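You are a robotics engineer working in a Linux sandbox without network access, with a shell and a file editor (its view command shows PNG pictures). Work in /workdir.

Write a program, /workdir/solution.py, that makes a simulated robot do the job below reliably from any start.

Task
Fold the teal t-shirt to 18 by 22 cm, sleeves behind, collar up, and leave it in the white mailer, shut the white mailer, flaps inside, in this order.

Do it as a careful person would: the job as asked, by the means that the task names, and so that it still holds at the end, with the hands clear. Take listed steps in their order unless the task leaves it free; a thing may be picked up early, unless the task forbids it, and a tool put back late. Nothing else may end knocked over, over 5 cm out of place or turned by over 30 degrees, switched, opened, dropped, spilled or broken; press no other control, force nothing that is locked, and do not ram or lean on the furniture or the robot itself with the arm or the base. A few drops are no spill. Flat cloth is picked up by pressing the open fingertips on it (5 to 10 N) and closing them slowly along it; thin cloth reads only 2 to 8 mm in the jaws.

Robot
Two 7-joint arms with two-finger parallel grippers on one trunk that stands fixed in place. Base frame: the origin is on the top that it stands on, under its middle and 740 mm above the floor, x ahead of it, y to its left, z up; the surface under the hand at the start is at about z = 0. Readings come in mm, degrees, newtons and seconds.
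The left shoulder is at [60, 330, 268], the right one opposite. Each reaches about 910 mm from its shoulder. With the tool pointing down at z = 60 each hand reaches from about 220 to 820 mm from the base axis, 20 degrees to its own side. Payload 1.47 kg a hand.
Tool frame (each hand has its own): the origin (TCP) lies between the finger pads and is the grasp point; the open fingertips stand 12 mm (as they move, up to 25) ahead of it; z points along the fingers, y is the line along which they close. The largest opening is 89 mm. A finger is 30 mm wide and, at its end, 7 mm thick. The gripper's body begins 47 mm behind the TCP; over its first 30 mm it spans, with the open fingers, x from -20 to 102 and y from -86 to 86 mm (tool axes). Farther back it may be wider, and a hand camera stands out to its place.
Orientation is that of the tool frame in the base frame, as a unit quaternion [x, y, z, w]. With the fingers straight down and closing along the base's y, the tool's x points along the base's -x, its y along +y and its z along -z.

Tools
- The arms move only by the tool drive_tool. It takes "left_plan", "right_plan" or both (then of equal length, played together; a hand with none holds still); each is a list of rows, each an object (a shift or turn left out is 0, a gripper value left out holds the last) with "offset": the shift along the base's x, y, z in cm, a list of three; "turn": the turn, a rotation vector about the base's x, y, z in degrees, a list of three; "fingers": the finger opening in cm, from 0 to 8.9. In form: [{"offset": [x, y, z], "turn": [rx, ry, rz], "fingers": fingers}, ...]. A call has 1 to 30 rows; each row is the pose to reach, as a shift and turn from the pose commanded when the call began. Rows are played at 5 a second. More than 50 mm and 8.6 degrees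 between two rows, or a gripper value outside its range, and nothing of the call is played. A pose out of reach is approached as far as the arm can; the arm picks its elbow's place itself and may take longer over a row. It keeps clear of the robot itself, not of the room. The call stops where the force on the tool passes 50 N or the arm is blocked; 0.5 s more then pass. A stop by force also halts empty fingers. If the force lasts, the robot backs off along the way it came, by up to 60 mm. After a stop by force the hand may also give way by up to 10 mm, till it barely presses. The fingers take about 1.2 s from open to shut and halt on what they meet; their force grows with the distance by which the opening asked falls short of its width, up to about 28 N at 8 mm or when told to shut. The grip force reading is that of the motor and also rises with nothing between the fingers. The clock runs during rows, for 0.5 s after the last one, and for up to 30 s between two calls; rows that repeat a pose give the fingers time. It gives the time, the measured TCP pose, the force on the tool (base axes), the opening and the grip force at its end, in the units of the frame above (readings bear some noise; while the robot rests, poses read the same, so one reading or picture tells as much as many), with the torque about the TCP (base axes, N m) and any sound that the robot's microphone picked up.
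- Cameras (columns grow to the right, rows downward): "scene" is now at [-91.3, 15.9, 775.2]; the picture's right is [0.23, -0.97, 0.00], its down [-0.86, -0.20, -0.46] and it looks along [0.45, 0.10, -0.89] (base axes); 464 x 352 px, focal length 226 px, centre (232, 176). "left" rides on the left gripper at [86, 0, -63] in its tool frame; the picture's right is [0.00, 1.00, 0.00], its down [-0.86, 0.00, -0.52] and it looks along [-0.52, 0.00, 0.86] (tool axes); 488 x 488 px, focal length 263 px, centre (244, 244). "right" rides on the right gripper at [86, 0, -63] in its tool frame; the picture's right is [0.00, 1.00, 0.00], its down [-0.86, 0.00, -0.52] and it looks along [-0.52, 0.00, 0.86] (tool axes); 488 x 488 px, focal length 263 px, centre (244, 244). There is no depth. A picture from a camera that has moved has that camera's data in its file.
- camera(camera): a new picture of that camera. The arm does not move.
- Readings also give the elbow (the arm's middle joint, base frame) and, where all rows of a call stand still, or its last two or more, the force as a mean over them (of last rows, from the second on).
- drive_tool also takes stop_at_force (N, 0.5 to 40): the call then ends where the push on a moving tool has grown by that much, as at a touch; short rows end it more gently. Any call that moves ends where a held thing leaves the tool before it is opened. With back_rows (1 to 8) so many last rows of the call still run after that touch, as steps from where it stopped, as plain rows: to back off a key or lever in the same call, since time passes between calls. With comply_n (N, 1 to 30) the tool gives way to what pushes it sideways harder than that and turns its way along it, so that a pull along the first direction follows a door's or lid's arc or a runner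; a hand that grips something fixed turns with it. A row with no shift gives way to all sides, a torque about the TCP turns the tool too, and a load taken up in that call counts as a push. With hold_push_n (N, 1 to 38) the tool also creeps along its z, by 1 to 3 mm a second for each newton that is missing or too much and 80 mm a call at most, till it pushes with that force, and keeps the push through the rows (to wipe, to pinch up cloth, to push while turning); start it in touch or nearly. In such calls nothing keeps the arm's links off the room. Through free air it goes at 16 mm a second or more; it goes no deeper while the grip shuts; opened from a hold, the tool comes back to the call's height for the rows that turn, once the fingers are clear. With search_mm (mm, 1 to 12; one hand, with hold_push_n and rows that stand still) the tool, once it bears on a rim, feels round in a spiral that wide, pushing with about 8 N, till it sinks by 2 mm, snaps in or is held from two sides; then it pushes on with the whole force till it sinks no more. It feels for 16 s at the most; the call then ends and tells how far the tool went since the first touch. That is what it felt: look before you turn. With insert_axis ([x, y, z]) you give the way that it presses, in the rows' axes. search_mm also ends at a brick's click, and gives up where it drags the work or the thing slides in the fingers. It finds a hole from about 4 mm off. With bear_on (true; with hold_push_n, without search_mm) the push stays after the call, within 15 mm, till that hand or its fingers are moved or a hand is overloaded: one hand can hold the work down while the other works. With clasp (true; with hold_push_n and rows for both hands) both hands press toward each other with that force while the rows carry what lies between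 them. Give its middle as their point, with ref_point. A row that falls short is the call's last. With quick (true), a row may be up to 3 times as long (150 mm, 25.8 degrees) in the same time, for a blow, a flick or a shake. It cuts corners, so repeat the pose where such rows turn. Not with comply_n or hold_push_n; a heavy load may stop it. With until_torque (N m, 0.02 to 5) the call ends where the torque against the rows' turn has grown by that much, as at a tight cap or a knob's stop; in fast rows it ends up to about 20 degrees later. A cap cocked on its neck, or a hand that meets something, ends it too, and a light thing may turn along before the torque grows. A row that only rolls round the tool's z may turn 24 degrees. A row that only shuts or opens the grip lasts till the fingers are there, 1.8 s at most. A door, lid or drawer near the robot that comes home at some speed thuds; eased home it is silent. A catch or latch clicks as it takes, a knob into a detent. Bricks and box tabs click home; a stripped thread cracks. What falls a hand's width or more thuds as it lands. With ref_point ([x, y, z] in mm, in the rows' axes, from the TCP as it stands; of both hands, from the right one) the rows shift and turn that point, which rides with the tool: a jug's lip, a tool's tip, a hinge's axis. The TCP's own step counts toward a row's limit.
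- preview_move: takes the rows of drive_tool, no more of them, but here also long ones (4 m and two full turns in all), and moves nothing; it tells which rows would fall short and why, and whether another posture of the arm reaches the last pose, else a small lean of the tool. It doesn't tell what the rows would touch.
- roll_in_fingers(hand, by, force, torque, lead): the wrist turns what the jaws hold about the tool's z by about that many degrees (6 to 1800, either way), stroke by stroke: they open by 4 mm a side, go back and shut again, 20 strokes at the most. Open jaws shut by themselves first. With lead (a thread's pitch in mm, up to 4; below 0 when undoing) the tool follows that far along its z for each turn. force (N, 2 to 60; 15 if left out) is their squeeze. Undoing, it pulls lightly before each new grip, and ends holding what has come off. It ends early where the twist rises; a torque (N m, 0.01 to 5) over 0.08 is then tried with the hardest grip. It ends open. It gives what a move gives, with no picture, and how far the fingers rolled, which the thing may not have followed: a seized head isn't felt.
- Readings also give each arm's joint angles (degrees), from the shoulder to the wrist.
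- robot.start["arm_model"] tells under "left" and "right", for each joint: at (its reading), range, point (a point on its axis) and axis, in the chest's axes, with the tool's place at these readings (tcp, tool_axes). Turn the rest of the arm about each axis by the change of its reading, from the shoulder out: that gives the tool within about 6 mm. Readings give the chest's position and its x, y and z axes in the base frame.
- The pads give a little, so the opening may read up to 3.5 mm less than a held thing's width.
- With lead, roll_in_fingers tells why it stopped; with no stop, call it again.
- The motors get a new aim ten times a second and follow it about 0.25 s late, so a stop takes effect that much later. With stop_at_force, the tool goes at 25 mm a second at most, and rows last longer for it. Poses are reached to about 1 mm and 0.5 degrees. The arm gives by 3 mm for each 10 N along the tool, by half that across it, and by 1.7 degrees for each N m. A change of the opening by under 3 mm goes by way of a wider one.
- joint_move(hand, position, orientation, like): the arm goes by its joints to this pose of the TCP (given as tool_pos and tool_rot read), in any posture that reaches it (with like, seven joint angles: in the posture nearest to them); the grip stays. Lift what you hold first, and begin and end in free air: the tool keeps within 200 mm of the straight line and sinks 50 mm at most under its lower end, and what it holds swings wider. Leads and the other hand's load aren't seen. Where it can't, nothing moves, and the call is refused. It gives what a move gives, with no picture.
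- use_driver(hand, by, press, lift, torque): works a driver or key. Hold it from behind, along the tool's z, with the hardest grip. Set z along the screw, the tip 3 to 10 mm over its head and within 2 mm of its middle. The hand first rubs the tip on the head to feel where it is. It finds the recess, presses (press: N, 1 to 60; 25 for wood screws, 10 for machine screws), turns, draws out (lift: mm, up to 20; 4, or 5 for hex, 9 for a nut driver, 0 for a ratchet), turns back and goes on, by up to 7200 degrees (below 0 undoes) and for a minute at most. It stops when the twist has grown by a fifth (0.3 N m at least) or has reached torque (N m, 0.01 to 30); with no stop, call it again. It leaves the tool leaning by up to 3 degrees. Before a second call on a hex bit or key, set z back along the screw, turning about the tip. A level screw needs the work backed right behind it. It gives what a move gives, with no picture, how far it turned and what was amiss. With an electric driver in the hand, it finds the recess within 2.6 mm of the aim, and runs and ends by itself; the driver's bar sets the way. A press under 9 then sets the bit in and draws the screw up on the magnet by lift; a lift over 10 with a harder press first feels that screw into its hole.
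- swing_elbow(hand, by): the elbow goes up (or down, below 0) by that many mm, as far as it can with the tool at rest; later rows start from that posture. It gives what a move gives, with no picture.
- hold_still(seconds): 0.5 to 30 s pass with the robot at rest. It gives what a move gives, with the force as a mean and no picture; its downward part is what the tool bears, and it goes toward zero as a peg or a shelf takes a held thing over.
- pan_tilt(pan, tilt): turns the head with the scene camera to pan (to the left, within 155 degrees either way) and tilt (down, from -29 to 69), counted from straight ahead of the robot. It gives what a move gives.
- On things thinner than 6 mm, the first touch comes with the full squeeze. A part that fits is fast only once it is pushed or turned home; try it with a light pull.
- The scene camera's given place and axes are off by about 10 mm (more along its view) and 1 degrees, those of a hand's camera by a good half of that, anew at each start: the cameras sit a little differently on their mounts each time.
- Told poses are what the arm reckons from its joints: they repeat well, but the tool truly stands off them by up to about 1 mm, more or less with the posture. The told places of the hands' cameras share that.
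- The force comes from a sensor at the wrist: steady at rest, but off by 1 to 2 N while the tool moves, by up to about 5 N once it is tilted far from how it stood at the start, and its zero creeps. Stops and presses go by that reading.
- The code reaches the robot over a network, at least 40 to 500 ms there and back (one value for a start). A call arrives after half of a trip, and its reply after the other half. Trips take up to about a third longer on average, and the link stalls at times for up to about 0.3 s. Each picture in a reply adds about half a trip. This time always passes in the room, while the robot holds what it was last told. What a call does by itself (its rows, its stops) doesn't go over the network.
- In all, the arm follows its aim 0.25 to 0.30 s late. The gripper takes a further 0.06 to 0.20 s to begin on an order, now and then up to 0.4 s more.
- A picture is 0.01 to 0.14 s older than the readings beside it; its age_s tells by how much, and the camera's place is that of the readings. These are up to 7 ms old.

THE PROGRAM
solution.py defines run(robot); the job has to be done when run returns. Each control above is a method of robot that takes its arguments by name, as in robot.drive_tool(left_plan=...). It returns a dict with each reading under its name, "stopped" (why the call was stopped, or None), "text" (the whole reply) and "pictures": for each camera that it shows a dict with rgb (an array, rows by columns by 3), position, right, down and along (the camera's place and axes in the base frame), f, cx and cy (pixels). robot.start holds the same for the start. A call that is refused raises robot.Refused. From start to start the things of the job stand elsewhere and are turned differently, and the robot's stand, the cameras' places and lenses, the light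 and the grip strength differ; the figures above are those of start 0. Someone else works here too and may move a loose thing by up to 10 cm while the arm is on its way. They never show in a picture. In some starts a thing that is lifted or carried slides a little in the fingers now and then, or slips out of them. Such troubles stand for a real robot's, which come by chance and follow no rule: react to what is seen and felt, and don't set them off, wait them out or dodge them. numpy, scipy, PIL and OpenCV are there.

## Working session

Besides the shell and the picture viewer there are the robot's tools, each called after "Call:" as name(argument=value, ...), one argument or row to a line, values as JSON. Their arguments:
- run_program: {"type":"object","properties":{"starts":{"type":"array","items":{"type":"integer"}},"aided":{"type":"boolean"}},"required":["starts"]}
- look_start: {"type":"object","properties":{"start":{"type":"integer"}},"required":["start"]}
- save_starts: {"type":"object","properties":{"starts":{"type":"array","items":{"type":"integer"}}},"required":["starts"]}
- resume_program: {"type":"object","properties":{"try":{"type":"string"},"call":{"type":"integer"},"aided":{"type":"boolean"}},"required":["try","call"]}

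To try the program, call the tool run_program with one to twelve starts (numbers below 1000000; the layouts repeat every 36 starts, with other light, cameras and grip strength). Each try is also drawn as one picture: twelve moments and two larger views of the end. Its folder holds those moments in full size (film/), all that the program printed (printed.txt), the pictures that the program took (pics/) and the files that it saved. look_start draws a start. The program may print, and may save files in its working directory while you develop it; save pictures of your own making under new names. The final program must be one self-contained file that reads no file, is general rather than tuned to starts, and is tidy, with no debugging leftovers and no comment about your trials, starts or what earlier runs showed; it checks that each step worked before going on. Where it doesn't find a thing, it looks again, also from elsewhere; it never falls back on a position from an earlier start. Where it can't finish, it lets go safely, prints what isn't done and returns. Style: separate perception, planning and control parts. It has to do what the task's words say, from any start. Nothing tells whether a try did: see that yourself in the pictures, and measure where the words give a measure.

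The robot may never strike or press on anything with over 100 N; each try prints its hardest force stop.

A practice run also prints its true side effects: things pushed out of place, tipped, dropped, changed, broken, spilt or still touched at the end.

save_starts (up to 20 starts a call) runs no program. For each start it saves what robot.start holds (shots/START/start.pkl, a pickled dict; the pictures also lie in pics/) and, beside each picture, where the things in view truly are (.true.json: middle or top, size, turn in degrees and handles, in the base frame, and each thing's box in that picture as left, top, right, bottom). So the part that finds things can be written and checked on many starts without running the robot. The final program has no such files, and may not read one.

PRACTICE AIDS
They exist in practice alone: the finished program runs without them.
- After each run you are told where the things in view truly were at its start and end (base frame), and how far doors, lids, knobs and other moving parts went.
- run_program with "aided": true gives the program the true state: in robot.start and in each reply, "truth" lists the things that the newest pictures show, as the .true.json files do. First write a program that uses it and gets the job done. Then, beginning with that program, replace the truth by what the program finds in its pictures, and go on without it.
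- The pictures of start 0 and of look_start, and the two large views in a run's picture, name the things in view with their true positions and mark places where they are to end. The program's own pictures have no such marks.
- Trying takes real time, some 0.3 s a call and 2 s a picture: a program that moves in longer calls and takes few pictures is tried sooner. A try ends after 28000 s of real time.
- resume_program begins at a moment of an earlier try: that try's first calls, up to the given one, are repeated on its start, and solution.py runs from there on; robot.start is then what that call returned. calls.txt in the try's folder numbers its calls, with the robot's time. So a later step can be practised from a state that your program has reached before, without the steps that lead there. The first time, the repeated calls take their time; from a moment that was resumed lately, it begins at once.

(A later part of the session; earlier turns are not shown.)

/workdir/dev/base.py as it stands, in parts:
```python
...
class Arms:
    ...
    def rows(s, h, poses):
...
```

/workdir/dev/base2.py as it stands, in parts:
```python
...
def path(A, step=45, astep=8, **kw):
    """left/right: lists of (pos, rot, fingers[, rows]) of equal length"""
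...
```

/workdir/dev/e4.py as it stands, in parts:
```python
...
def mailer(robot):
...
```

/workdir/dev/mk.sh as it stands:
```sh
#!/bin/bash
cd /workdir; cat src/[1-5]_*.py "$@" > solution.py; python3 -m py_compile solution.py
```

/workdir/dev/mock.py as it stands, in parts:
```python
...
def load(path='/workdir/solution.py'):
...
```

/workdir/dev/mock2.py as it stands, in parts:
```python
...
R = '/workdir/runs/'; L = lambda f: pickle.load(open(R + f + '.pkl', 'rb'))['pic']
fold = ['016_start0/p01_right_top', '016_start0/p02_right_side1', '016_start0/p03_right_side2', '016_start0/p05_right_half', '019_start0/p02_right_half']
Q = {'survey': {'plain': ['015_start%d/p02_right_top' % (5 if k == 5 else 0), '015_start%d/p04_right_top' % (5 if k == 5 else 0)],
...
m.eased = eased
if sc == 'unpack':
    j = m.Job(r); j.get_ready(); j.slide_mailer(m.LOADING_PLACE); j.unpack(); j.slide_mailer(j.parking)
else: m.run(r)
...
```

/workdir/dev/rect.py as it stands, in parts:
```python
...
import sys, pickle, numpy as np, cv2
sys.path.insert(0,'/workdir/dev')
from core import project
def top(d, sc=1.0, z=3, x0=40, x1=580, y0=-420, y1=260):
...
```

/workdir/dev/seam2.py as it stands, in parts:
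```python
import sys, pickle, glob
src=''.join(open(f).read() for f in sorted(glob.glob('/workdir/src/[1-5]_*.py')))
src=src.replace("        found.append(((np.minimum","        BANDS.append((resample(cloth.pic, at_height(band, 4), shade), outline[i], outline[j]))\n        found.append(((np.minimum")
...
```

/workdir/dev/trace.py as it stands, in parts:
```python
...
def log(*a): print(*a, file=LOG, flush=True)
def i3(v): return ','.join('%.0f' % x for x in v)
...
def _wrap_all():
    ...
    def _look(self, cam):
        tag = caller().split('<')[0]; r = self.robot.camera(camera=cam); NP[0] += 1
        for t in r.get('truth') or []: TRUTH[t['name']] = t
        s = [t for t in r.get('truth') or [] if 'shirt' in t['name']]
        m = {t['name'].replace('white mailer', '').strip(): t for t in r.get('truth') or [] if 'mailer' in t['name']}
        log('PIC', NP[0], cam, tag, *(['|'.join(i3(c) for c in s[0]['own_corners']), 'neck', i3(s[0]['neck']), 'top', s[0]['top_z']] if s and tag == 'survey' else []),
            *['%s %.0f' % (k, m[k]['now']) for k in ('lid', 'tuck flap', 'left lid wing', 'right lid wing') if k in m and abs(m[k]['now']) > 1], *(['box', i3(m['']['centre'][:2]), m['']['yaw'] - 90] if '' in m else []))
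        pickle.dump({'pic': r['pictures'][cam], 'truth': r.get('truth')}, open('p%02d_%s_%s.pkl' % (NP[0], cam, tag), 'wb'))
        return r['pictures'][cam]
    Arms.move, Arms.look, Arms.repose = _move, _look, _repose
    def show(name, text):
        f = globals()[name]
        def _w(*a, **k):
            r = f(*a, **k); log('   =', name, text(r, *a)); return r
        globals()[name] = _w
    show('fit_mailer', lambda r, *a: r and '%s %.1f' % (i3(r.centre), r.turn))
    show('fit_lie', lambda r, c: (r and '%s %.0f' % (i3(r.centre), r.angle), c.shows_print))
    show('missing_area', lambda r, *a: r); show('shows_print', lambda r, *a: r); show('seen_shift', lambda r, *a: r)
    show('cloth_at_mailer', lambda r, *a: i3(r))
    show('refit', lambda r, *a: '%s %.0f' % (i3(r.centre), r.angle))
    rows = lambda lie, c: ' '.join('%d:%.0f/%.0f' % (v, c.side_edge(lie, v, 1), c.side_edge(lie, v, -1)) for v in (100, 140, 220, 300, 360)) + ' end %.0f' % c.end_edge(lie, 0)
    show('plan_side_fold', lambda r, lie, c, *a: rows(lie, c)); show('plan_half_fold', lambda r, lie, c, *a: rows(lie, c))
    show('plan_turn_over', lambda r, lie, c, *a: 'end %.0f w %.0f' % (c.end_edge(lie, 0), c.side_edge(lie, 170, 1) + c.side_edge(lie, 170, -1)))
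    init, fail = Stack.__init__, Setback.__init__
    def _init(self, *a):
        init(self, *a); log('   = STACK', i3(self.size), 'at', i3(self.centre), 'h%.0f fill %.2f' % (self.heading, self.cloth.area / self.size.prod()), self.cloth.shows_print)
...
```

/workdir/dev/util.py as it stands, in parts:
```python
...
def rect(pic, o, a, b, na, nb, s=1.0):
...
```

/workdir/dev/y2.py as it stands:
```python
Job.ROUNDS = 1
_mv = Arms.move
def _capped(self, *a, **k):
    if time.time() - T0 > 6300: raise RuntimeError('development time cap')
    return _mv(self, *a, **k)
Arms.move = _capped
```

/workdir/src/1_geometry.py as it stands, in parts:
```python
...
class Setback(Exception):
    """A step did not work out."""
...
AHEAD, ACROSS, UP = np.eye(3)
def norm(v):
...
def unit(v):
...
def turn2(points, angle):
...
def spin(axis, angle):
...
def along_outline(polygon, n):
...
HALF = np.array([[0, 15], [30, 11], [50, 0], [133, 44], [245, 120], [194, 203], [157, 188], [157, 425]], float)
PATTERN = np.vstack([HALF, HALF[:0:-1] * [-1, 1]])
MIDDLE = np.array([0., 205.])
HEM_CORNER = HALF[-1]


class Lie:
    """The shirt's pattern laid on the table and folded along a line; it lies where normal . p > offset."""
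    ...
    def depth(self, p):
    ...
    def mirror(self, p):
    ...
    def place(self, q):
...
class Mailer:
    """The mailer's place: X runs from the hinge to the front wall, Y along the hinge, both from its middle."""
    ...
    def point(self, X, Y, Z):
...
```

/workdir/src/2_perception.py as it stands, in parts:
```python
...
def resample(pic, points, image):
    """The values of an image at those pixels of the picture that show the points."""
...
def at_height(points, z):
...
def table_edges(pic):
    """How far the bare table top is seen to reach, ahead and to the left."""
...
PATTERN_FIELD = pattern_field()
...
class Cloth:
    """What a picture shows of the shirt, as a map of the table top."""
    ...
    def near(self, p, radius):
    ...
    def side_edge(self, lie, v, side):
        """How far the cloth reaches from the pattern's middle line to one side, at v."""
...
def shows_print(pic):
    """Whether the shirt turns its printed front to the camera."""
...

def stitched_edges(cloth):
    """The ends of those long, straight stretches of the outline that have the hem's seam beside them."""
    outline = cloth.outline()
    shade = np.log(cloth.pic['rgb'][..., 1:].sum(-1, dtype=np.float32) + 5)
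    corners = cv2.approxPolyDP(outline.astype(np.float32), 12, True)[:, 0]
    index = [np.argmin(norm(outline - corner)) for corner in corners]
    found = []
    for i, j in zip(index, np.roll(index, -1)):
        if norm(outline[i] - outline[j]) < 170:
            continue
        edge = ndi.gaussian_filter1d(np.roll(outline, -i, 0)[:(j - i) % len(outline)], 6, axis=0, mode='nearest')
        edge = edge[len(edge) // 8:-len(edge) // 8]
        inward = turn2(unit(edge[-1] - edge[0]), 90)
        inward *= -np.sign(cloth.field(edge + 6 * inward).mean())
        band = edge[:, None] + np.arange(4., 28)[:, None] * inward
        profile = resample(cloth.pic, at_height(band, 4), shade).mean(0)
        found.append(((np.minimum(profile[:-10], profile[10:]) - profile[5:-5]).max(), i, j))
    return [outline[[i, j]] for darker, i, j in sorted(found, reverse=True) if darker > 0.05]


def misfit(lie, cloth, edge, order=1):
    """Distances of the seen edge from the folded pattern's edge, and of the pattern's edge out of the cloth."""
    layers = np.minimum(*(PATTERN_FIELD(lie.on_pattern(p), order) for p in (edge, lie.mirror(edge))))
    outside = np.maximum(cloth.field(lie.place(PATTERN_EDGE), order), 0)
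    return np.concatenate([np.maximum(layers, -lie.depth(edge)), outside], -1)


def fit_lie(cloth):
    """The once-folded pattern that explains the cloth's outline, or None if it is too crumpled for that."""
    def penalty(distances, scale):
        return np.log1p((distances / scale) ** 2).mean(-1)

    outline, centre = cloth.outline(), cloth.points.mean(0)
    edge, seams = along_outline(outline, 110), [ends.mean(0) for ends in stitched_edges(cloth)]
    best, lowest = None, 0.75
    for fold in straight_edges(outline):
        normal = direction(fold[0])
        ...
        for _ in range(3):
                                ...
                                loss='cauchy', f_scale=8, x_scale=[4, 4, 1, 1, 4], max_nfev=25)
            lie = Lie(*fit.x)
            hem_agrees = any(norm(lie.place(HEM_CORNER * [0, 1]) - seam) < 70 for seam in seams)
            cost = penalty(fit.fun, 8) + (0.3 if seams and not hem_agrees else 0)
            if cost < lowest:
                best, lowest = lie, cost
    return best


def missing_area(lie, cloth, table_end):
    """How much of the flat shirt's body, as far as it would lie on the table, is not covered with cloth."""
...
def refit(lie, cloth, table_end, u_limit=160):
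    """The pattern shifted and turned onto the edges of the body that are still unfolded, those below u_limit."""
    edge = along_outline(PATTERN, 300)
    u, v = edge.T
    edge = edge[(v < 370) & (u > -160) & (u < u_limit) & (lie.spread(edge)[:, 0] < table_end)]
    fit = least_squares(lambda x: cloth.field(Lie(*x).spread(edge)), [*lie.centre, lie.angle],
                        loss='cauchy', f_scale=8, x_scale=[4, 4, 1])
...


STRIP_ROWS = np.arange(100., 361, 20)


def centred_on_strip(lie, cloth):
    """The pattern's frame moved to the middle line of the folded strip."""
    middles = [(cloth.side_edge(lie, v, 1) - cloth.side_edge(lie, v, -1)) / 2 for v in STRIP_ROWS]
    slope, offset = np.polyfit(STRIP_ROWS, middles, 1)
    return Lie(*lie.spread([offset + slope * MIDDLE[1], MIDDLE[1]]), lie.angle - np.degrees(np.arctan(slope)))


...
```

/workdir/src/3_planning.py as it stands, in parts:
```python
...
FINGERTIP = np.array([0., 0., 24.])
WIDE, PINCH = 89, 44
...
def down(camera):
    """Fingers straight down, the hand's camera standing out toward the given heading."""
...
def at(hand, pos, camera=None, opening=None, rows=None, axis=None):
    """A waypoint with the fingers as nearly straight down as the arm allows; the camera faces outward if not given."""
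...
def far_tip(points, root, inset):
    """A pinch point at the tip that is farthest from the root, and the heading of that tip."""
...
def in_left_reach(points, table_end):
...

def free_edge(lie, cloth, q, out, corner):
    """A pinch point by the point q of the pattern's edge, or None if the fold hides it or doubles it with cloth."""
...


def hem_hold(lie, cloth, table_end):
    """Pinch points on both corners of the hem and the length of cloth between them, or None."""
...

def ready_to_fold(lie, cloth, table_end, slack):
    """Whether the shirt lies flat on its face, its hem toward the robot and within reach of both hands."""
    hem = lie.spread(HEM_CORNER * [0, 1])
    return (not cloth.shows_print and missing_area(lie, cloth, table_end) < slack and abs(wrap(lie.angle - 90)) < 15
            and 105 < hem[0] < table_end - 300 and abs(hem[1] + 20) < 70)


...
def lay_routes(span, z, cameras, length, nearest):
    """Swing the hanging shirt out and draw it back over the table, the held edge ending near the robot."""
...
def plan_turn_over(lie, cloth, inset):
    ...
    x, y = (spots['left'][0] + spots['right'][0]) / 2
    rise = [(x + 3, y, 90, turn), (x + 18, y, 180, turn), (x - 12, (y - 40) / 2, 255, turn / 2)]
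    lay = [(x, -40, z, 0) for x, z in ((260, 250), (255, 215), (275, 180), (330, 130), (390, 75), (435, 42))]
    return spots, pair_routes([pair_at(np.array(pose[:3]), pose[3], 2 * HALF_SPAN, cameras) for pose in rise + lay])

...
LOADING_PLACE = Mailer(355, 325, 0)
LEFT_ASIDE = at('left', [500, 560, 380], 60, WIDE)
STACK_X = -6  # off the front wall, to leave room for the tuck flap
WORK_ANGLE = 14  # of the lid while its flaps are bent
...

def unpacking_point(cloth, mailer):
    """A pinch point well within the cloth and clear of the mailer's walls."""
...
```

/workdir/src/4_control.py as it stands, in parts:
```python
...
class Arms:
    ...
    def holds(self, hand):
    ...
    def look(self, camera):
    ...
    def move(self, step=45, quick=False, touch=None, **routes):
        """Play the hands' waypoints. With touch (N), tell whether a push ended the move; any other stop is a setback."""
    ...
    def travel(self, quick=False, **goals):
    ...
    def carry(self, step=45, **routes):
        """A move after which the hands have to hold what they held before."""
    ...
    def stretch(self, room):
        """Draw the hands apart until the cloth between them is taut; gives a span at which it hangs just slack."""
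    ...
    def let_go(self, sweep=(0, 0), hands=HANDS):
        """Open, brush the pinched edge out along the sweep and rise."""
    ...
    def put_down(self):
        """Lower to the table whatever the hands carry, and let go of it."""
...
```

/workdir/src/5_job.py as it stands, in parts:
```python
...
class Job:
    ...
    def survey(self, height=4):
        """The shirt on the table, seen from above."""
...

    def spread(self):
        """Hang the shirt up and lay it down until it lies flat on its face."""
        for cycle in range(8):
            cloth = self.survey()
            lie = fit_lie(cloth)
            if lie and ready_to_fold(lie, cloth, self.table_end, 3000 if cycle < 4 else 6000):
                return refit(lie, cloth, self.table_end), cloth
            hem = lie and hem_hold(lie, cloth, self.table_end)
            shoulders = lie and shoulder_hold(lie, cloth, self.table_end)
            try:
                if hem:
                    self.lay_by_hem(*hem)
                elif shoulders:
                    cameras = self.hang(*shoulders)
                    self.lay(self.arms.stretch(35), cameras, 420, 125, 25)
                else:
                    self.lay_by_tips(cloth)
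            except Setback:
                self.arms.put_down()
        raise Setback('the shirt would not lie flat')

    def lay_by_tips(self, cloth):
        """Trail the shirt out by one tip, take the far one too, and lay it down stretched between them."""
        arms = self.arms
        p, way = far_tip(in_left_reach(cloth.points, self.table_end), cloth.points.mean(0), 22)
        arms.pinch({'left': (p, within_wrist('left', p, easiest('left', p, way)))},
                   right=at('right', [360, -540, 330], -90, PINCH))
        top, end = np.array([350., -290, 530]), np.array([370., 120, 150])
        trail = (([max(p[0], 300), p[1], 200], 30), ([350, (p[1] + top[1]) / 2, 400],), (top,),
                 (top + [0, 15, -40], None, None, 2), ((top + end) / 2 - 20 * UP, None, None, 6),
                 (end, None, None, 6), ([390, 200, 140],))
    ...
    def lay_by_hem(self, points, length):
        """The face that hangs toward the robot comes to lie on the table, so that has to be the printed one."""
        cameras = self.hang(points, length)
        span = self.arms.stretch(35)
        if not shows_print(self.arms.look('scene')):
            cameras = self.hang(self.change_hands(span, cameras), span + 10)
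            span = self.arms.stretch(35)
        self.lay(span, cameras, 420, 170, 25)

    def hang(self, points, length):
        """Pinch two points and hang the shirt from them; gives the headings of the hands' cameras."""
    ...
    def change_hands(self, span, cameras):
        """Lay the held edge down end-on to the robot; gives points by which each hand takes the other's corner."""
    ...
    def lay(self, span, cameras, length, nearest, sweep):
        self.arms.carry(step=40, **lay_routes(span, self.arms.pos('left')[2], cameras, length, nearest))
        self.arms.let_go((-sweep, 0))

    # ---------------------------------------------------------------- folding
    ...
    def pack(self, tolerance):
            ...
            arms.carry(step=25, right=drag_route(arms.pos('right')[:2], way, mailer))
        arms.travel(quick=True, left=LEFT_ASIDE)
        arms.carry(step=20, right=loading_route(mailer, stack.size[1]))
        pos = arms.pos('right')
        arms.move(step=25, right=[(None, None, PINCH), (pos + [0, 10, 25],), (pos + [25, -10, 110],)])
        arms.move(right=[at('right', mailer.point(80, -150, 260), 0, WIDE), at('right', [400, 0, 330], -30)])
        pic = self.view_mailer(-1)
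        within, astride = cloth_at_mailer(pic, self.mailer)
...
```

```bash
cd /workdir && python3 - <<'E'
def sub(f, a, b):
    s=open(f).read(); assert s.count(a)==1, (f, a, s.count(a)); open(f,'w').write(s.replace(a,b))
def between(f, a, b, new):
    s=open(f).read(); i=s.index(a); j=s.index(b,i); open(f,'w').write(s[:i]+new+s[j:])
P,L,J='src/2_perception.py','src/3_planning.py','src/5_job.py'
between(P,'def stitched_edges(cloth):','def misfit(','''def find_hem(cloth):
    """The ends of that long, straight stretch of the outline which has the hem's dark seam beside it, or None."""
    outline = cloth.outline()
    shade = np.log(cloth.pic['rgb'][..., 1:].sum(-1, dtype=np.float32) + 5)
    corners = cv2.approxPolyDP(outline.astype(np.float32), 12, True)[:, 0]
    index = [np.argmin(norm(outline - corner)) for corner in corners]
    best, clearest = None, 0.055
    for i, j in zip(index, np.roll(index, -1)):
        if norm(outline[i] - outline[j]) < 170:
            continue
        edge = ndi.gaussian_filter1d(np.roll(outline, -i, 0)[:(j - i) % len(outline)], 6, axis=0, mode='nearest')
        edge = edge[len(edge) // 8:-len(edge) // 8]
        inward = turn2(unit(edge[-1] - edge[0]), 90)
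        inward *= -np.sign(cloth.field(edge + 6 * inward).mean())
        band = resample(cloth.pic, at_height(edge[:, None] + np.arange(6., 28)[:, None] * inward, 4), shade)
        profiles = np.array([part.mean(0) for part in np.array_split(band, 6)])
        line = (np.minimum(profiles[:, :9], profiles[:, 8:17]) - profiles[:, 4:13]).max(1)
        shadow = abs(profiles[:, 2:6].mean(1) - profiles[:, 16:].mean(1))
        clarity = np.median(line) - np.median(shadow) / 2
        if clarity > clearest:
            best, clearest = outline[[i, j]], clarity
    return best


''')
sub(P,"    edge, seams = along_outline(outline, 110), [ends.mean(0) for ends in stitched_edges(cloth)]\n","    edge = along_outline(outline, 110)\n")
sub(P,'''            lie = Lie(*fit.x)
            hem_agrees = any(norm(lie.place(HEM_CORNER * [0, 1]) - seam) < 70 for seam in seams)
            cost = penalty(fit.fun, 8) + (0.3 if seams and not hem_agrees else 0)
            if cost < lowest:
                best, lowest = lie, cost
''','''            if penalty(fit.fun, 8) < lowest:
                best, lowest = Lie(*fit.x), penalty(fit.fun, 8)
''')
between(L,'def free_edge(','def ready_to_fold(','''def hem_hold(cloth, ends, table_end):
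    """Pinch points on the corners by the given ends of the hem and the length of cloth between them, or None."""
    if ends is None or not all(len(cloth.near(end, 60)) for end in ends):
        return None
    middle = np.mean(ends, 0)
    inward = turn2(unit(ends[1] - ends[0]), 90)
    root = middle + 110 * inward * np.sign((cloth.points.mean(0) - middle) @ inward)
    points = [far_tip(cloth.near(end, 90), root, 22)[0] for end in ends]
    apart = norm(points[0] - points[1])
    if 190 < apart < 330 and all(110 < p[0] < table_end - 6 for p in points):
        return points, min(apart + 20, 2 * HEM_CORNER[0] - 35)
    return None


def on_shoulder(lie, cloth, q):
    """A pinch point by the point q of a shoulder's edge, or None if the fold hides it or doubles it with cloth."""
    out = unit([np.sign(q[0]) * 0.5, -0.87])
    flat, p, way = lie.spread(q - 20 * out), lie.place(q), turn2(out, lie.angle)
    if abs(lie.depth(flat)) > 45 and PATTERN_FIELD(lie.on_pattern(lie.mirror(flat))[None])[0] < 15:
        return None
    if lie.depth(flat) < 0:
        way = way - 2 * (way @ lie.normal) * lie.normal
    t = np.arange(-30., 31)
    inside = cloth.field(p + t[:, None] * way) < 0
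    return p + (t[np.argmin(inside)] - 15) * way if inside[0] and not inside[-1] else None


def shoulder_hold(lie, cloth, table_end):
    """Pinch points on both shoulders and the length of cloth between them, or None."""
    points, on_pattern = [], []
    for side in (1, -1):
        for u in (120, 100, 140, 80, 165):
            q = np.array([side * u, np.interp(u, *HALF[2:5].T)])
            p = on_shoulder(lie, cloth, q)
            if p is not None and p[0] < table_end - 10:
                points.append(p)
                on_pattern.append(q - [side * 8, -13])
                break
    return (points, norm(on_pattern[0] - on_pattern[1])) if len(points) == 2 else None


''')
between(J,'    def spread(self):','    def lay_by_tips(','''    def spread(self):
        """Hang the shirt up and lay it down until it lies flat on its face; each way to hold it leads to a better."""
        laid, history = None, []
        for cycle in range(14):
            cloth = self.survey()
            if laid:
                lie = refit(laid, cloth, self.table_end)
                if ready_to_fold(lie, cloth, self.table_end, 3000 if cycle < 5 else 6000):
                    return lie, cloth
                ends = lie.spread(HEM_CORNER * [[1, 1], [-1, 1]])
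            else:
                ends = find_hem(cloth)
            hem = history[-3:] != ['hem'] * 3 and hem_hold(cloth, ends, self.table_end)
            lie = None if hem or 'shoulders' in history[-1:] else fit_lie(cloth)
            shoulders = lie and shoulder_hold(lie, cloth, self.table_end)
            history.append('hem' if hem else 'shoulders' if shoulders else 'tips')
            laid = None
            try:
                if hem:
                    laid = self.lay_by_hem(*hem)
                elif shoulders:
                    cameras = self.hang(*shoulders)
                    self.lay(self.arms.stretch(45), cameras, 420, 125, 25)
                else:
                    self.lay_by_tips(cloth, history[-2:] == ['tips'] * 2)
            except Setback:
                self.arms.put_down()
        raise Setback('the shirt would not lie flat')

''')
sub(J,'''    def lay_by_tips(self, cloth):
        """Trail the shirt out by one tip, take the far one too, and lay it down stretched between them."""
        arms = self.arms
        p, way = far_tip(in_left_reach(cloth.points, self.table_end), cloth.points.mean(0), 22)
''','''    def lay_by_tips(self, cloth, again):
        """Trail the shirt out by one tip, take the far one too, and lay it down stretched between them."""
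        arms = self.arms
        root = cloth.points.mean(0) - [500 if again else 0, 0]
        p, way = far_tip(in_left_reach(cloth.points, self.table_end), root, 22)
''')
sub(J,'''        """The face that hangs toward the robot comes to lie on the table, so that has to be the printed one."""
        cameras = self.hang(points, length)
        span = self.arms.stretch(35)
        if not shows_print(self.arms.look('scene')):
            cameras = self.hang(self.change_hands(span, cameras), span + 10)
            span = self.arms.stretch(35)
        self.lay(span, cameras, 420, 170, 25)
''','''        """Lay the shirt on the face that hangs toward the robot, which has to be the printed one; gives its lie."""
        arms = self.arms
        cameras = self.hang(points, length)
        span = arms.stretch(45)
        if not shows_print(arms.look('scene')):
            cameras = self.hang(self.change_hands(span, cameras), span + 10)
            span = arms.stretch(45)
        x, y = self.lay(span, cameras, 420, 170, 25)
        return Lie(x + HEM_CORNER[1] - MIDDLE[1] - 25, y, 90)
''')
sub(J,'''        self.arms.carry(step=40, **lay_routes(span, self.arms.pos('left')[2], cameras, length, nearest))
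        self.arms.let_go((-sweep, 0))
''','''        """Lay down what hangs from both hands; gives the middle of the held edge."""
        arms = self.arms
        arms.carry(step=40, **lay_routes(span, arms.pos('left')[2], cameras, length, nearest))
        middle = (arms.pos('left') + arms.pos('right'))[:2] / 2
        arms.let_go((-sweep, 0))
        return middle
''')
sub(L,'''    rise = [(x + 3, y, 90, turn), (x + 18, y, 180, turn), (x - 12, (y - 40) / 2, 255, turn / 2)]
    lay = [(x, -40, z, 0) for x, z in ((260, 250), (255, 215), (275, 180), (330, 130), (390, 75), (435, 42))]
''','''    y_end = np.clip(y, -60, 20)
    rise = [(x + 3, y, 90, turn), (x + 18, y, 180, turn), (x + 18, y, 240, turn), (x - 25, y_end, 280, 0)]
    lay = [(x, y_end, z, 0) for x, z in ((260, 280), (255, 215), (275, 180), (330, 130), (390, 75), (435, 42))]
''')
sub(L,'''def unpacking_point(''','''def backstop(mailer):
    """Waypoints that set the left hand's fingertips behind the far wall, so that the mailer cannot slide away."""
    rot = spin(mailer.X, -60) * down(mailer.turn)
    pos = mailer.point(STACK_X, Mailer.SIDE + 9, 38) - rot.apply(FINGERTIP)
    return [at('left', mailer.point(90, 220, 300), mailer.turn, 0), (pos + 40 * mailer.Y + 90 * UP, rot),
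            (pos + 25 * mailer.Y,), (pos, rot, None, 2)]


def unpacking_point(''')
sub(J,'''        arms.travel(quick=True, left=LEFT_ASIDE)
''','''        stop = backstop(mailer)
        arms.move(left=stop)
''')
sub(J,'''        arms.move(right=[at('right', mailer.point(80, -150, 260), 0, WIDE), at('right', [400, 0, 330], -30)])
''','''        arms.move(right=[at('right', mailer.point(80, -150, 260), 0, WIDE), at('right', [400, 0, 330], -30)],
                  left=stop[1::-1])
''')
sub(L,"LEFT_ASIDE = at('left', [500, 560, 380], 60, WIDE)\n","")
sub(J,"left=LEFT_ASIDE)","left=at('left', [500, 560, 380], 60, WIDE))")
sub('dev/trace.py',"show('missing_area'","show('find_hem', lambda r, *a: r is not None and ' '.join(map(i3, r))); show('hem_hold', lambda r, *a: r and '%s %s %.0f' % (i3(r[0][0]), i3(r[0][1]), r[1]))\n    show('missing_area'")
E
cat > dev/holds.py <<'E'
"""holds.py out cols scale files: what spread would do"""
import sys, pickle, glob
sys.path.insert(0,'/workdir/dev')
import rect
exec(''.join(open(f).read() for f in sorted(glob.glob('/workdir/src/[1-5]_*.py'))))
sc=float(sys.argv[3]); cols=int(sys.argv[2]); ims=[]
for f in sys.argv[4:]:
    d=pickle.load(open(f,'rb')); t=[t for t in d['truth'] if 'shirt' in t['name']][0]; C=np.array(t['own_corners'])
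    c=Cloth(d['pic']); te=table_edges(d['pic'])[0]; im=rect.top({'pic':d['pic']},sc); P=lambda p:(int((260-p[1])*sc),int((580-p[0])*sc))
    txt=''
    if C[:2,0].max()<200 and t['neck'][0]>480:
        lie=refit(Lie(365,-5,90),c,te); ends=lie.spread(HEM_CORNER*[[1,1],[-1,1]])
        txt='miss %d ready %s %s %.0f'%(missing_area(lie,c,te), ready_to_fold(lie,c,te,3000), lie.centre.round(), lie.angle)
        cv2.polylines(im,[np.array([P(p) for p in lie.spread(PATTERN)])],True,(255,255,255))
    else: ends=find_hem(c)
    h=hem_hold(c,ends,te); col=(255,0,0)
    if not h:
        lie=fit_lie(c); h=lie and shoulder_hold(lie,c,te); col=(0,0,255)
    if h:
        for p in h[0]: cv2.circle(im,P(p),4,col,-1)
        txt+=' L%.0f'%h[1]
    cv2.putText(im,f[5:-4],(3,12),0,.42,(255,0,0),1); cv2.putText(im,txt,(3,26),0,.42,(0,0,0),1); ims.append(im)
while len(ims)%cols: ims.append(ims[0]*0)
cv2.imwrite(sys.argv[1],np.vstack([np.hstack(ims[i:i+cols]) for i in range(0,len(ims),cols)])[...,::-1])
E
python3 dev/holds.py pics/m.png 6 0.47 $(ls runs/015_*/p*top.pkl | grep -v 'p0[12]') $(ls runs/023_start[46]/p*survey.pkl | grep -v p06) runs/023_start[25]/p{08,10}*survey.pkl
```

```text
(no output)
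```

View /workdir/pics/m.png

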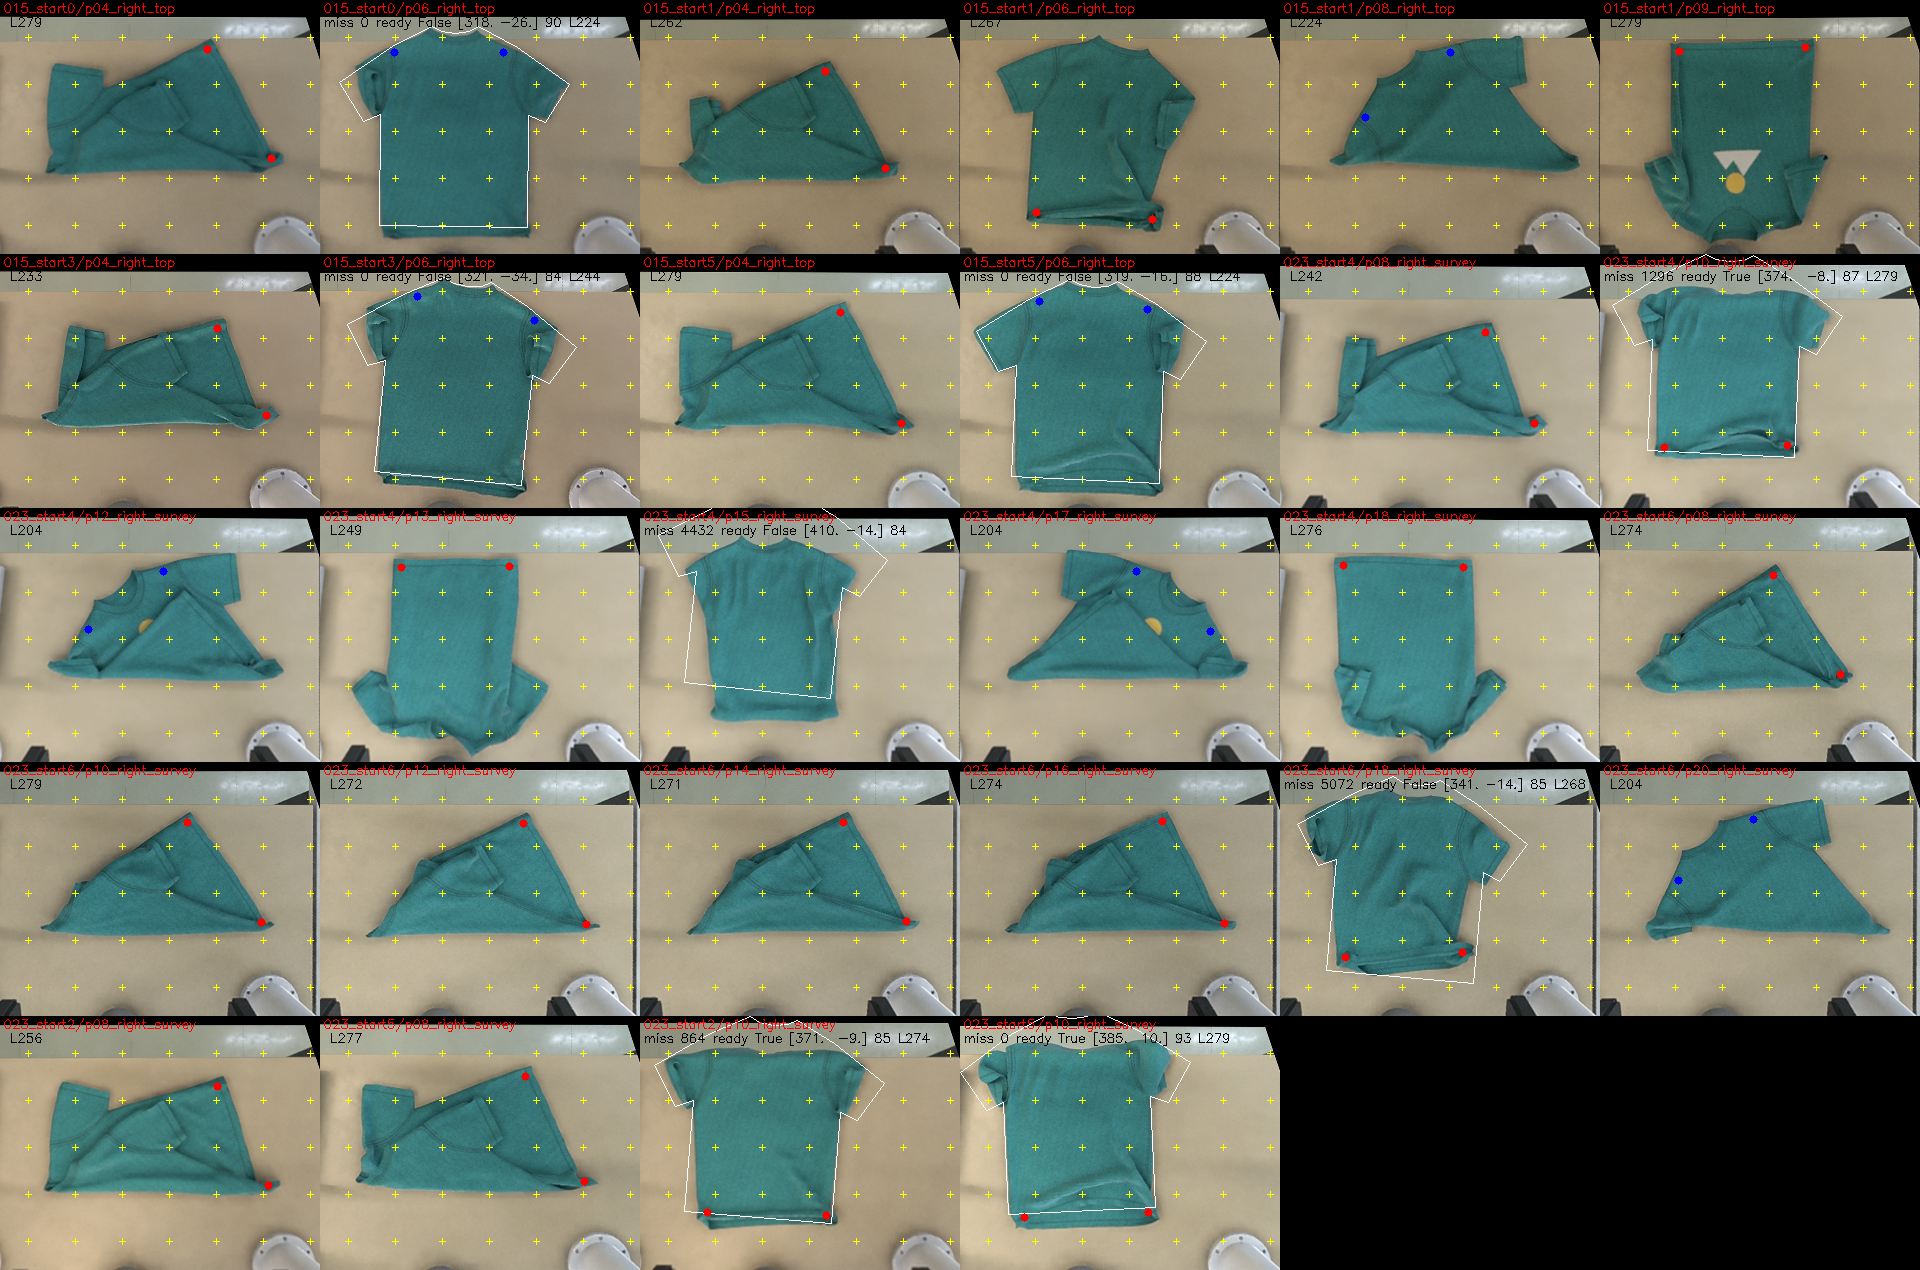

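```bash
cd /workdir && python3 - <<'E'
def sub(f, a, b):
    s=open(f).read(); assert s.count(a)==1, (f, a, s.count(a)); open(f,'w').write(s.replace(a,b))
G,P,L,J='src/1_geometry.py','src/2_perception.py','src/3_planning.py','src/5_job.py'
sub(G,"HEM_CORNER = HALF[-1]\n","HEM = np.array([[157., 440.], [-157., 440.]])  # its corners, as it lies after being drawn over the table\n")
sub(P,'''    edge = along_outline(PATTERN, 300)
    u, v = edge.T
    edge = edge[(v < 370) & (u > -160) & (u < u_limit) & (lie.spread(edge)[:, 0] < table_end)]
''','''    edge = along_outline(PATTERN, 300)
    edge = np.vstack([edge[edge[:, 1] < 370], np.linspace(*HEM, 40)[5:-5]])
    edge = edge[(edge[:, 0] > -160) & (edge[:, 0] < u_limit) & (lie.spread(edge)[:, 0] < table_end)]
''')
sub(L,"min(apart + 20, 2 * HEM_CORNER[0] - 35)","min(apart + 20, norm(HEM[0] - HEM[1]) - 35)")
sub(L,"    hem = lie.spread(HEM_CORNER * [0, 1])\n","    hem = lie.spread(HEM.mean(0))\n")
sub(L,"105 < hem[0] < table_end - 300","90 < hem[0] < table_end - 315")
sub(J,"lie.spread(HEM_CORNER * [[1, 1], [-1, 1]])","lie.spread(HEM)")
sub(J,"self.lay(span, cameras, 420, 170, 25)\n        return Lie(x + HEM_CORNER[1] - MIDDLE[1] - 25, y, 90)","self.lay(span, cameras, 420, 155, 25)\n        return Lie(x - 40 + HEM[0, 1] - MIDDLE[1], y, 90)")
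sub('dev/holds.py',"lie=refit(Lie(365,-5,90),c,te); ends=lie.spread(HEM_CORNER*[[1,1],[-1,1]])","lie=refit(Lie(365 if '023' in f else 320 if '015' in f else 350,-5,90),c,te); ends=lie.spread(HEM)")
sub('dev/holds.py',"t['neck'][0]>480","t['neck'][0]>440")
s=open('dev/mock2.py').read()
s=s.replace("if sc == 'unpack':\n","lbh = m.Job.lay_by_hem; m.Job.lay_by_hem = lambda *a: (lbh(*a), m.Lie(340, -10, 90))[1]\nif sc == 'unpack':\n")
s=s.replace("fold = ['016_start0/p01_right_top', '016_start0/p02_right_side1', '016_start0/p03_right_side2', '016_start0/p05_right_half', '019_start0/p02_right_half']","fold = ['023_start2/p%d_right_survey' % i for i in (10, 11, 12, 13, 14)]")
s=s.replace("'swap':","'again': ['023_start6/p%s_right_survey' % i for i in ('06', '08', '18')], 'swap':")
open('dev/mock2.py','w').write(s)
E
grep -n HEM_CORNER src/*; dev/mk.sh; python3 dev/holds.py pics/m.png 5 0.5 runs/015_*/p06*top.pkl runs/023_start4/p1[05]*survey.pkl runs/023_start6/p18*.pkl runs/023_start[25]/p10*survey.pkl;  python3 dev/mock2.py 0 450 again 2>&1 | cut -c1-160 | tail -42
```

```text
jm right [ 40. -23.  -0. 114.   0.  88.  40.] []
jm left [ -7. -17.  -0. 106.   0.  91.  -8.] []
-- grip_and_slide t10
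jm left [ 13. -21.   0. 123.   0.  78.  73.] []
-- lay_by_tips t26
jm left [ 13. -21.   0. 123.   0.  78.  73.] []
-- lay_by_hem t62
t78 left [148. 140. 127.] err0 elbow[-90. 429. 505.] q[ 39. -47.  19. 169.  24.  64. 109.]
t80 left [170. 138. 143.] err0 elbow[-85. 413. 514.] q[ 36. -44.  19. 165.  20.  66. 109.]
t80 left [192. 136. 159.] err0 elbow[-78. 400. 522.] q[ 33. -41.  19. 160.  16.  67. 108.]
-- lay_by_hem t83
t83 left [230. 122. 173.] err0 elbow[-76. 380. 528.] q[ 28. -38.  22. 157.  15.  63. 122.]
t83 right [ 176. -127.  124.] err0 elbow[ -97. -409.  508.] q[ 35. -45.  29. 168.  22.  57. 131.]
t97 left [146. 140. 127.] err0 elbow[-80. 426. 512.] q[ 40. -44.  17. 168.  24.  65. 109.]
t99 left [168. 138. 143.] err0 elbow[-77. 414. 518.] q[ 37. -42.  17. 164.  20.  66. 109.]
t99 right [ 184. -144.  195.] err0 elbow[ -77. -417.  518.] q[ 38. -43.  16. 155.  10.  76.  99.]
-- fold_side t102
-- fold_side t114
t130 row 19/20 arms gap 33 j7/j7 [149.  72.  23.] [153. -45.  23.]
t135 row 0/1 arms gap 33 j7/j7 [149.  72.  23.] [153. -45.  24.]
t136 row 9/17 arms gap 33 j7/j7 [358.  51. 184.] [344. -64. 172.]
t140 row 3/5 arms gap 33 j7/j7 [533.  33.  91.] [506. -81.  91.]
t145 row 14/20 arms gap 32 j7/j7 [369.  48. 124.] [358. -68. 124.]
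t150 row 0/1 arms gap 32 j7/j7 [369.  48.  24.] [358. -68.  24.]
t151 row 10/30 arms gap 32 j7/j7 [371.  48. 253.] [363. -68. 253.]
t151 right [260. -68. 280.] err0 elbow[ -79. -328.  531.] q[ 11. -36.  33. 135.  19.  77. 124.]
t151 right [255. -68. 215.] err0 elbow[ -75. -327.  533.] q[ 12. -35.  36. 144.  22.  66. 124.]
t157 row 0/1 arms gap 32 j7/j7 [435.  48.  42.] [435. -68.  42.]
t158 row 3/5 arms gap 32 j7/j7 [445.  48.  87.] [445. -68.  87.]
jm right [ 53. -24.   3. 113.  -7.  85.  55.] []
-- pack t167
-- grip_and_slide t169
-- take_lid t215
t231 row 3/5 lid gap -22 right cam [425. 365. 380.] [241. 188. 200.]
-- bend_flat t236
-- bend_flat t256
t263 left [285. 260. 259.] err0 elbow[-76. 318. 533.] q[ -1. -37.  11. 142.   9.  89.  96.]
-- lower_lid t268
-- press_home t294
The shirt lies folded in the shut mailer.
time 303
```

View /workdir/pics/m.png

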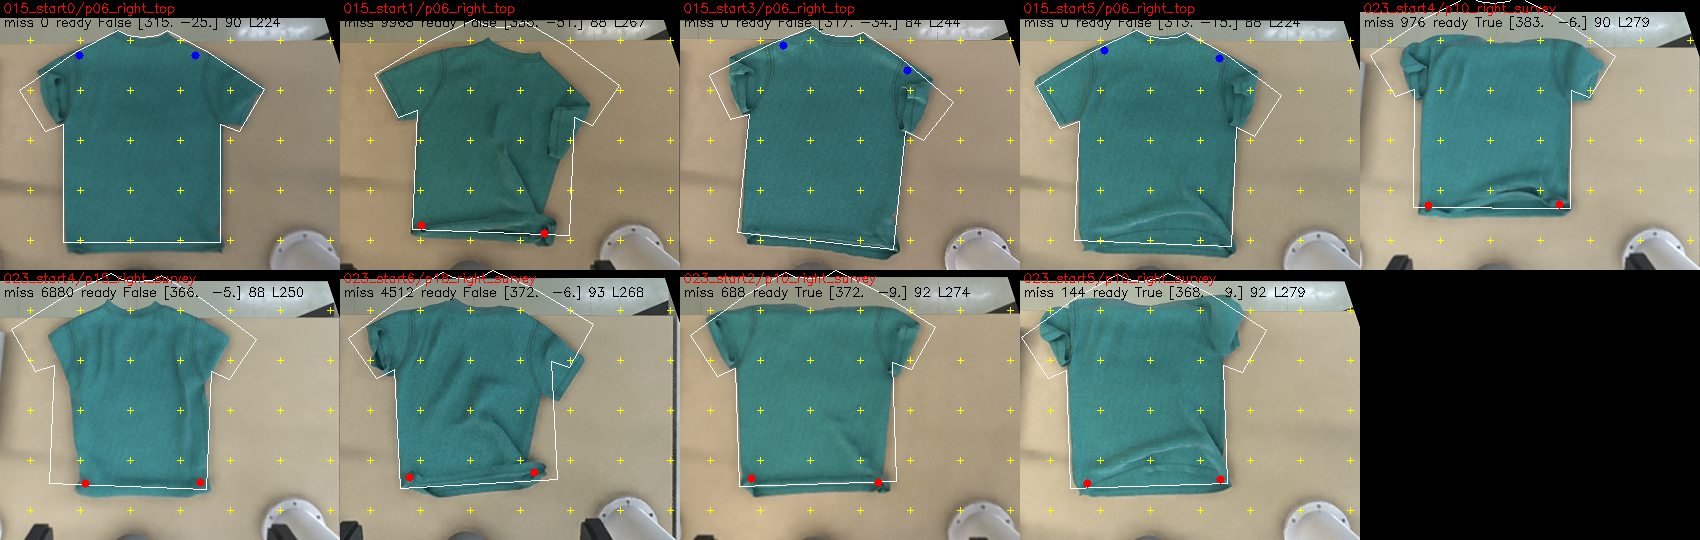

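```bash
cd /workdir && python3 - <<'E'
def sub(f, a, b):
    s=open(f).read(); assert s.count(a)==1, (f, a, s.count(a)); open(f,'w').write(s.replace(a,b))
G,P,L,J='src/1_geometry.py','src/2_perception.py','src/3_planning.py','src/5_job.py'
sub(P,'''STRIP_ROWS = np.arange(100., 361, 20)


def centred_on_strip(lie, cloth):
    """The pattern's frame moved to the middle line of the folded strip."""
    middles = [(cloth.side_edge(lie, v, 1) - cloth.side_edge(lie, v, -1)) / 2 for v in STRIP_ROWS]
    slope, offset = np.polyfit(STRIP_ROWS, middles, 1)
''','''BODY_ROWS, STRIP_ROWS = np.arange(230., 391, 20), np.arange(100., 361, 20)


def centred(lie, cloth, rows):
    """The pattern's frame moved to the line midway between the cloth's edges at these rows."""
    middles = [(cloth.side_edge(lie, v, 1) - cloth.side_edge(lie, v, -1)) / 2 for v in rows]
    slope, offset = np.polyfit(rows, middles, 1)
''')
sub(J,"centred_on_strip(lie, cloth)","centred(lie, cloth, STRIP_ROWS)")
sub(J,"                    return lie, cloth\n","                    return centred(lie, cloth, BODY_ROWS), cloth\n")
E
cat >> dev/y2.py <<'E'
E
cat > dev/y3.py <<'E'
_rtf = ready_to_fold; _n = [0]
def ready_to_fold(*a):
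    _n[0] += 1
    return _rtf(*a) and _n[0] > 1
E
dev/mk.sh; python3 - <<'E'
import sys,pickle
exec(open('/workdir/solution.py').read())
for f,x in [('015_start0/p06_right_top',320),('015_start3/p06_right_top',320),('015_start5/p06_right_top',320),('023_start4/p10_right_survey',365),('023_start2/p10_right_survey',365),('023_start5/p10_right_survey',365)]:
    d=pickle.load(open('/workdir/runs/%s.pkl'%f,'rb')); c=Cloth(d['pic']); l=refit(Lie(x,-5,90),c,490); m=centred(l,c,BODY_ROWS)
    t=[t for t in d['truth'] if 'shirt' in t['name']][0]
    print(f, l.centre.round(), round(l.angle,1), m.centre.round(), round(m.angle,1), 'neck u', l.on_pattern(np.array(t['neck'][:2]))[0].round(), m.on_pattern(np.array(t['neck'][:2]))[0].round())
E
dev/mk.sh dev/trace.py dev/y2.py dev/y3.py
```

```text
015_start0/p06_right_top [315. -25.] 90.0 [315. -26.] 89.6 neck u 9.0 11.0
015_start3/p06_right_top [318. -34.] 83.7 [318. -33.] 85.2 neck u 4.0 -3.0
015_start5/p06_right_top [312. -15.] 88.1 [312. -15.] 88.0 neck u 2.0 3.0
023_start4/p10_right_survey [383.  -6.] 89.7 [383. -12.] 88.3 neck u 2.0 12.0
023_start2/p10_right_survey [372.  -9.] 91.9 [372.  -9.] 88.4 neck u -0.0 9.0
023_start5/p10_right_survey [368.   9.] 91.7 [368.   9.] 92.0 neck u 13.0 12.0
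```

```bash
cd /workdir && ls && wc -l src/*.py solution.py dev/*.py && cat dev/mk.sh && cat dev/y2.py dev/y3.py
```

```text
__pycache__
dev
pics
runs
shots
solution.py
src
start0
   149 src/1_geometry.py
   277 src/2_perception.py
   455 src/3_planning.py
   124 src/4_control.py
   414 src/5_job.py
  1486 solution.py
    55 dev/base.py
    80 dev/base2.py
    46 dev/boxfit.py
    90 dev/c1.py
   298 dev/c2.py
   354 dev/c3.py
   302 dev/c4.py
   259 dev/c4lib.py
   278 dev/core.py
   195 dev/core_v1.py
    23 dev/dbg.py
    16 dev/e1.py
    19 dev/e2.py
    17 dev/e3.py
    71 dev/e4.py
    52 dev/e5.py
    43 dev/e6.py
    30 dev/e7.py
    58 dev/e8.py
    70 dev/e9.py
   133 dev/fit.py
    24 dev/holds.py
    17 dev/inbox.py
    47 dev/kin.py
    29 dev/mbase.py
    15 dev/ml.py
    79 dev/mock.py
    48 dev/mock2.py
    11 dev/mont.py
     8 dev/obs.py
    12 dev/pm.py
    26 dev/rect.py
    11 dev/seam.py
    19 dev/seam2.py
    17 dev/sw.py
    17 dev/tbox.py
    15 dev/tfit.py
    25 dev/them.py
    57 dev/trace.py
    21 dev/util.py
    42 dev/x1.py
    23 dev/x2.py
    38 dev/x3.py
    10 dev/x4.py
    13 dev/y1.py
     6 dev/y2.py
     4 dev/y3.py
  6028 total
#!/bin/bash
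cd /workdir; cat src/[1-5]_*.py "$@" > solution.py; python3 -m py_compile solution.py
Job.ROUNDS = 1
_mv = Arms.move
def _capped(self, *a, **k):
    if time.time() - T0 > 6300: raise RuntimeError('development time cap')
    return _mv(self, *a, **k)
Arms.move = _capped
_rtf = ready_to_fold; _n = [0]
def ready_to_fold(*a):
    _n[0] += 1
    return _rtf(*a) and _n[0] > 1
```

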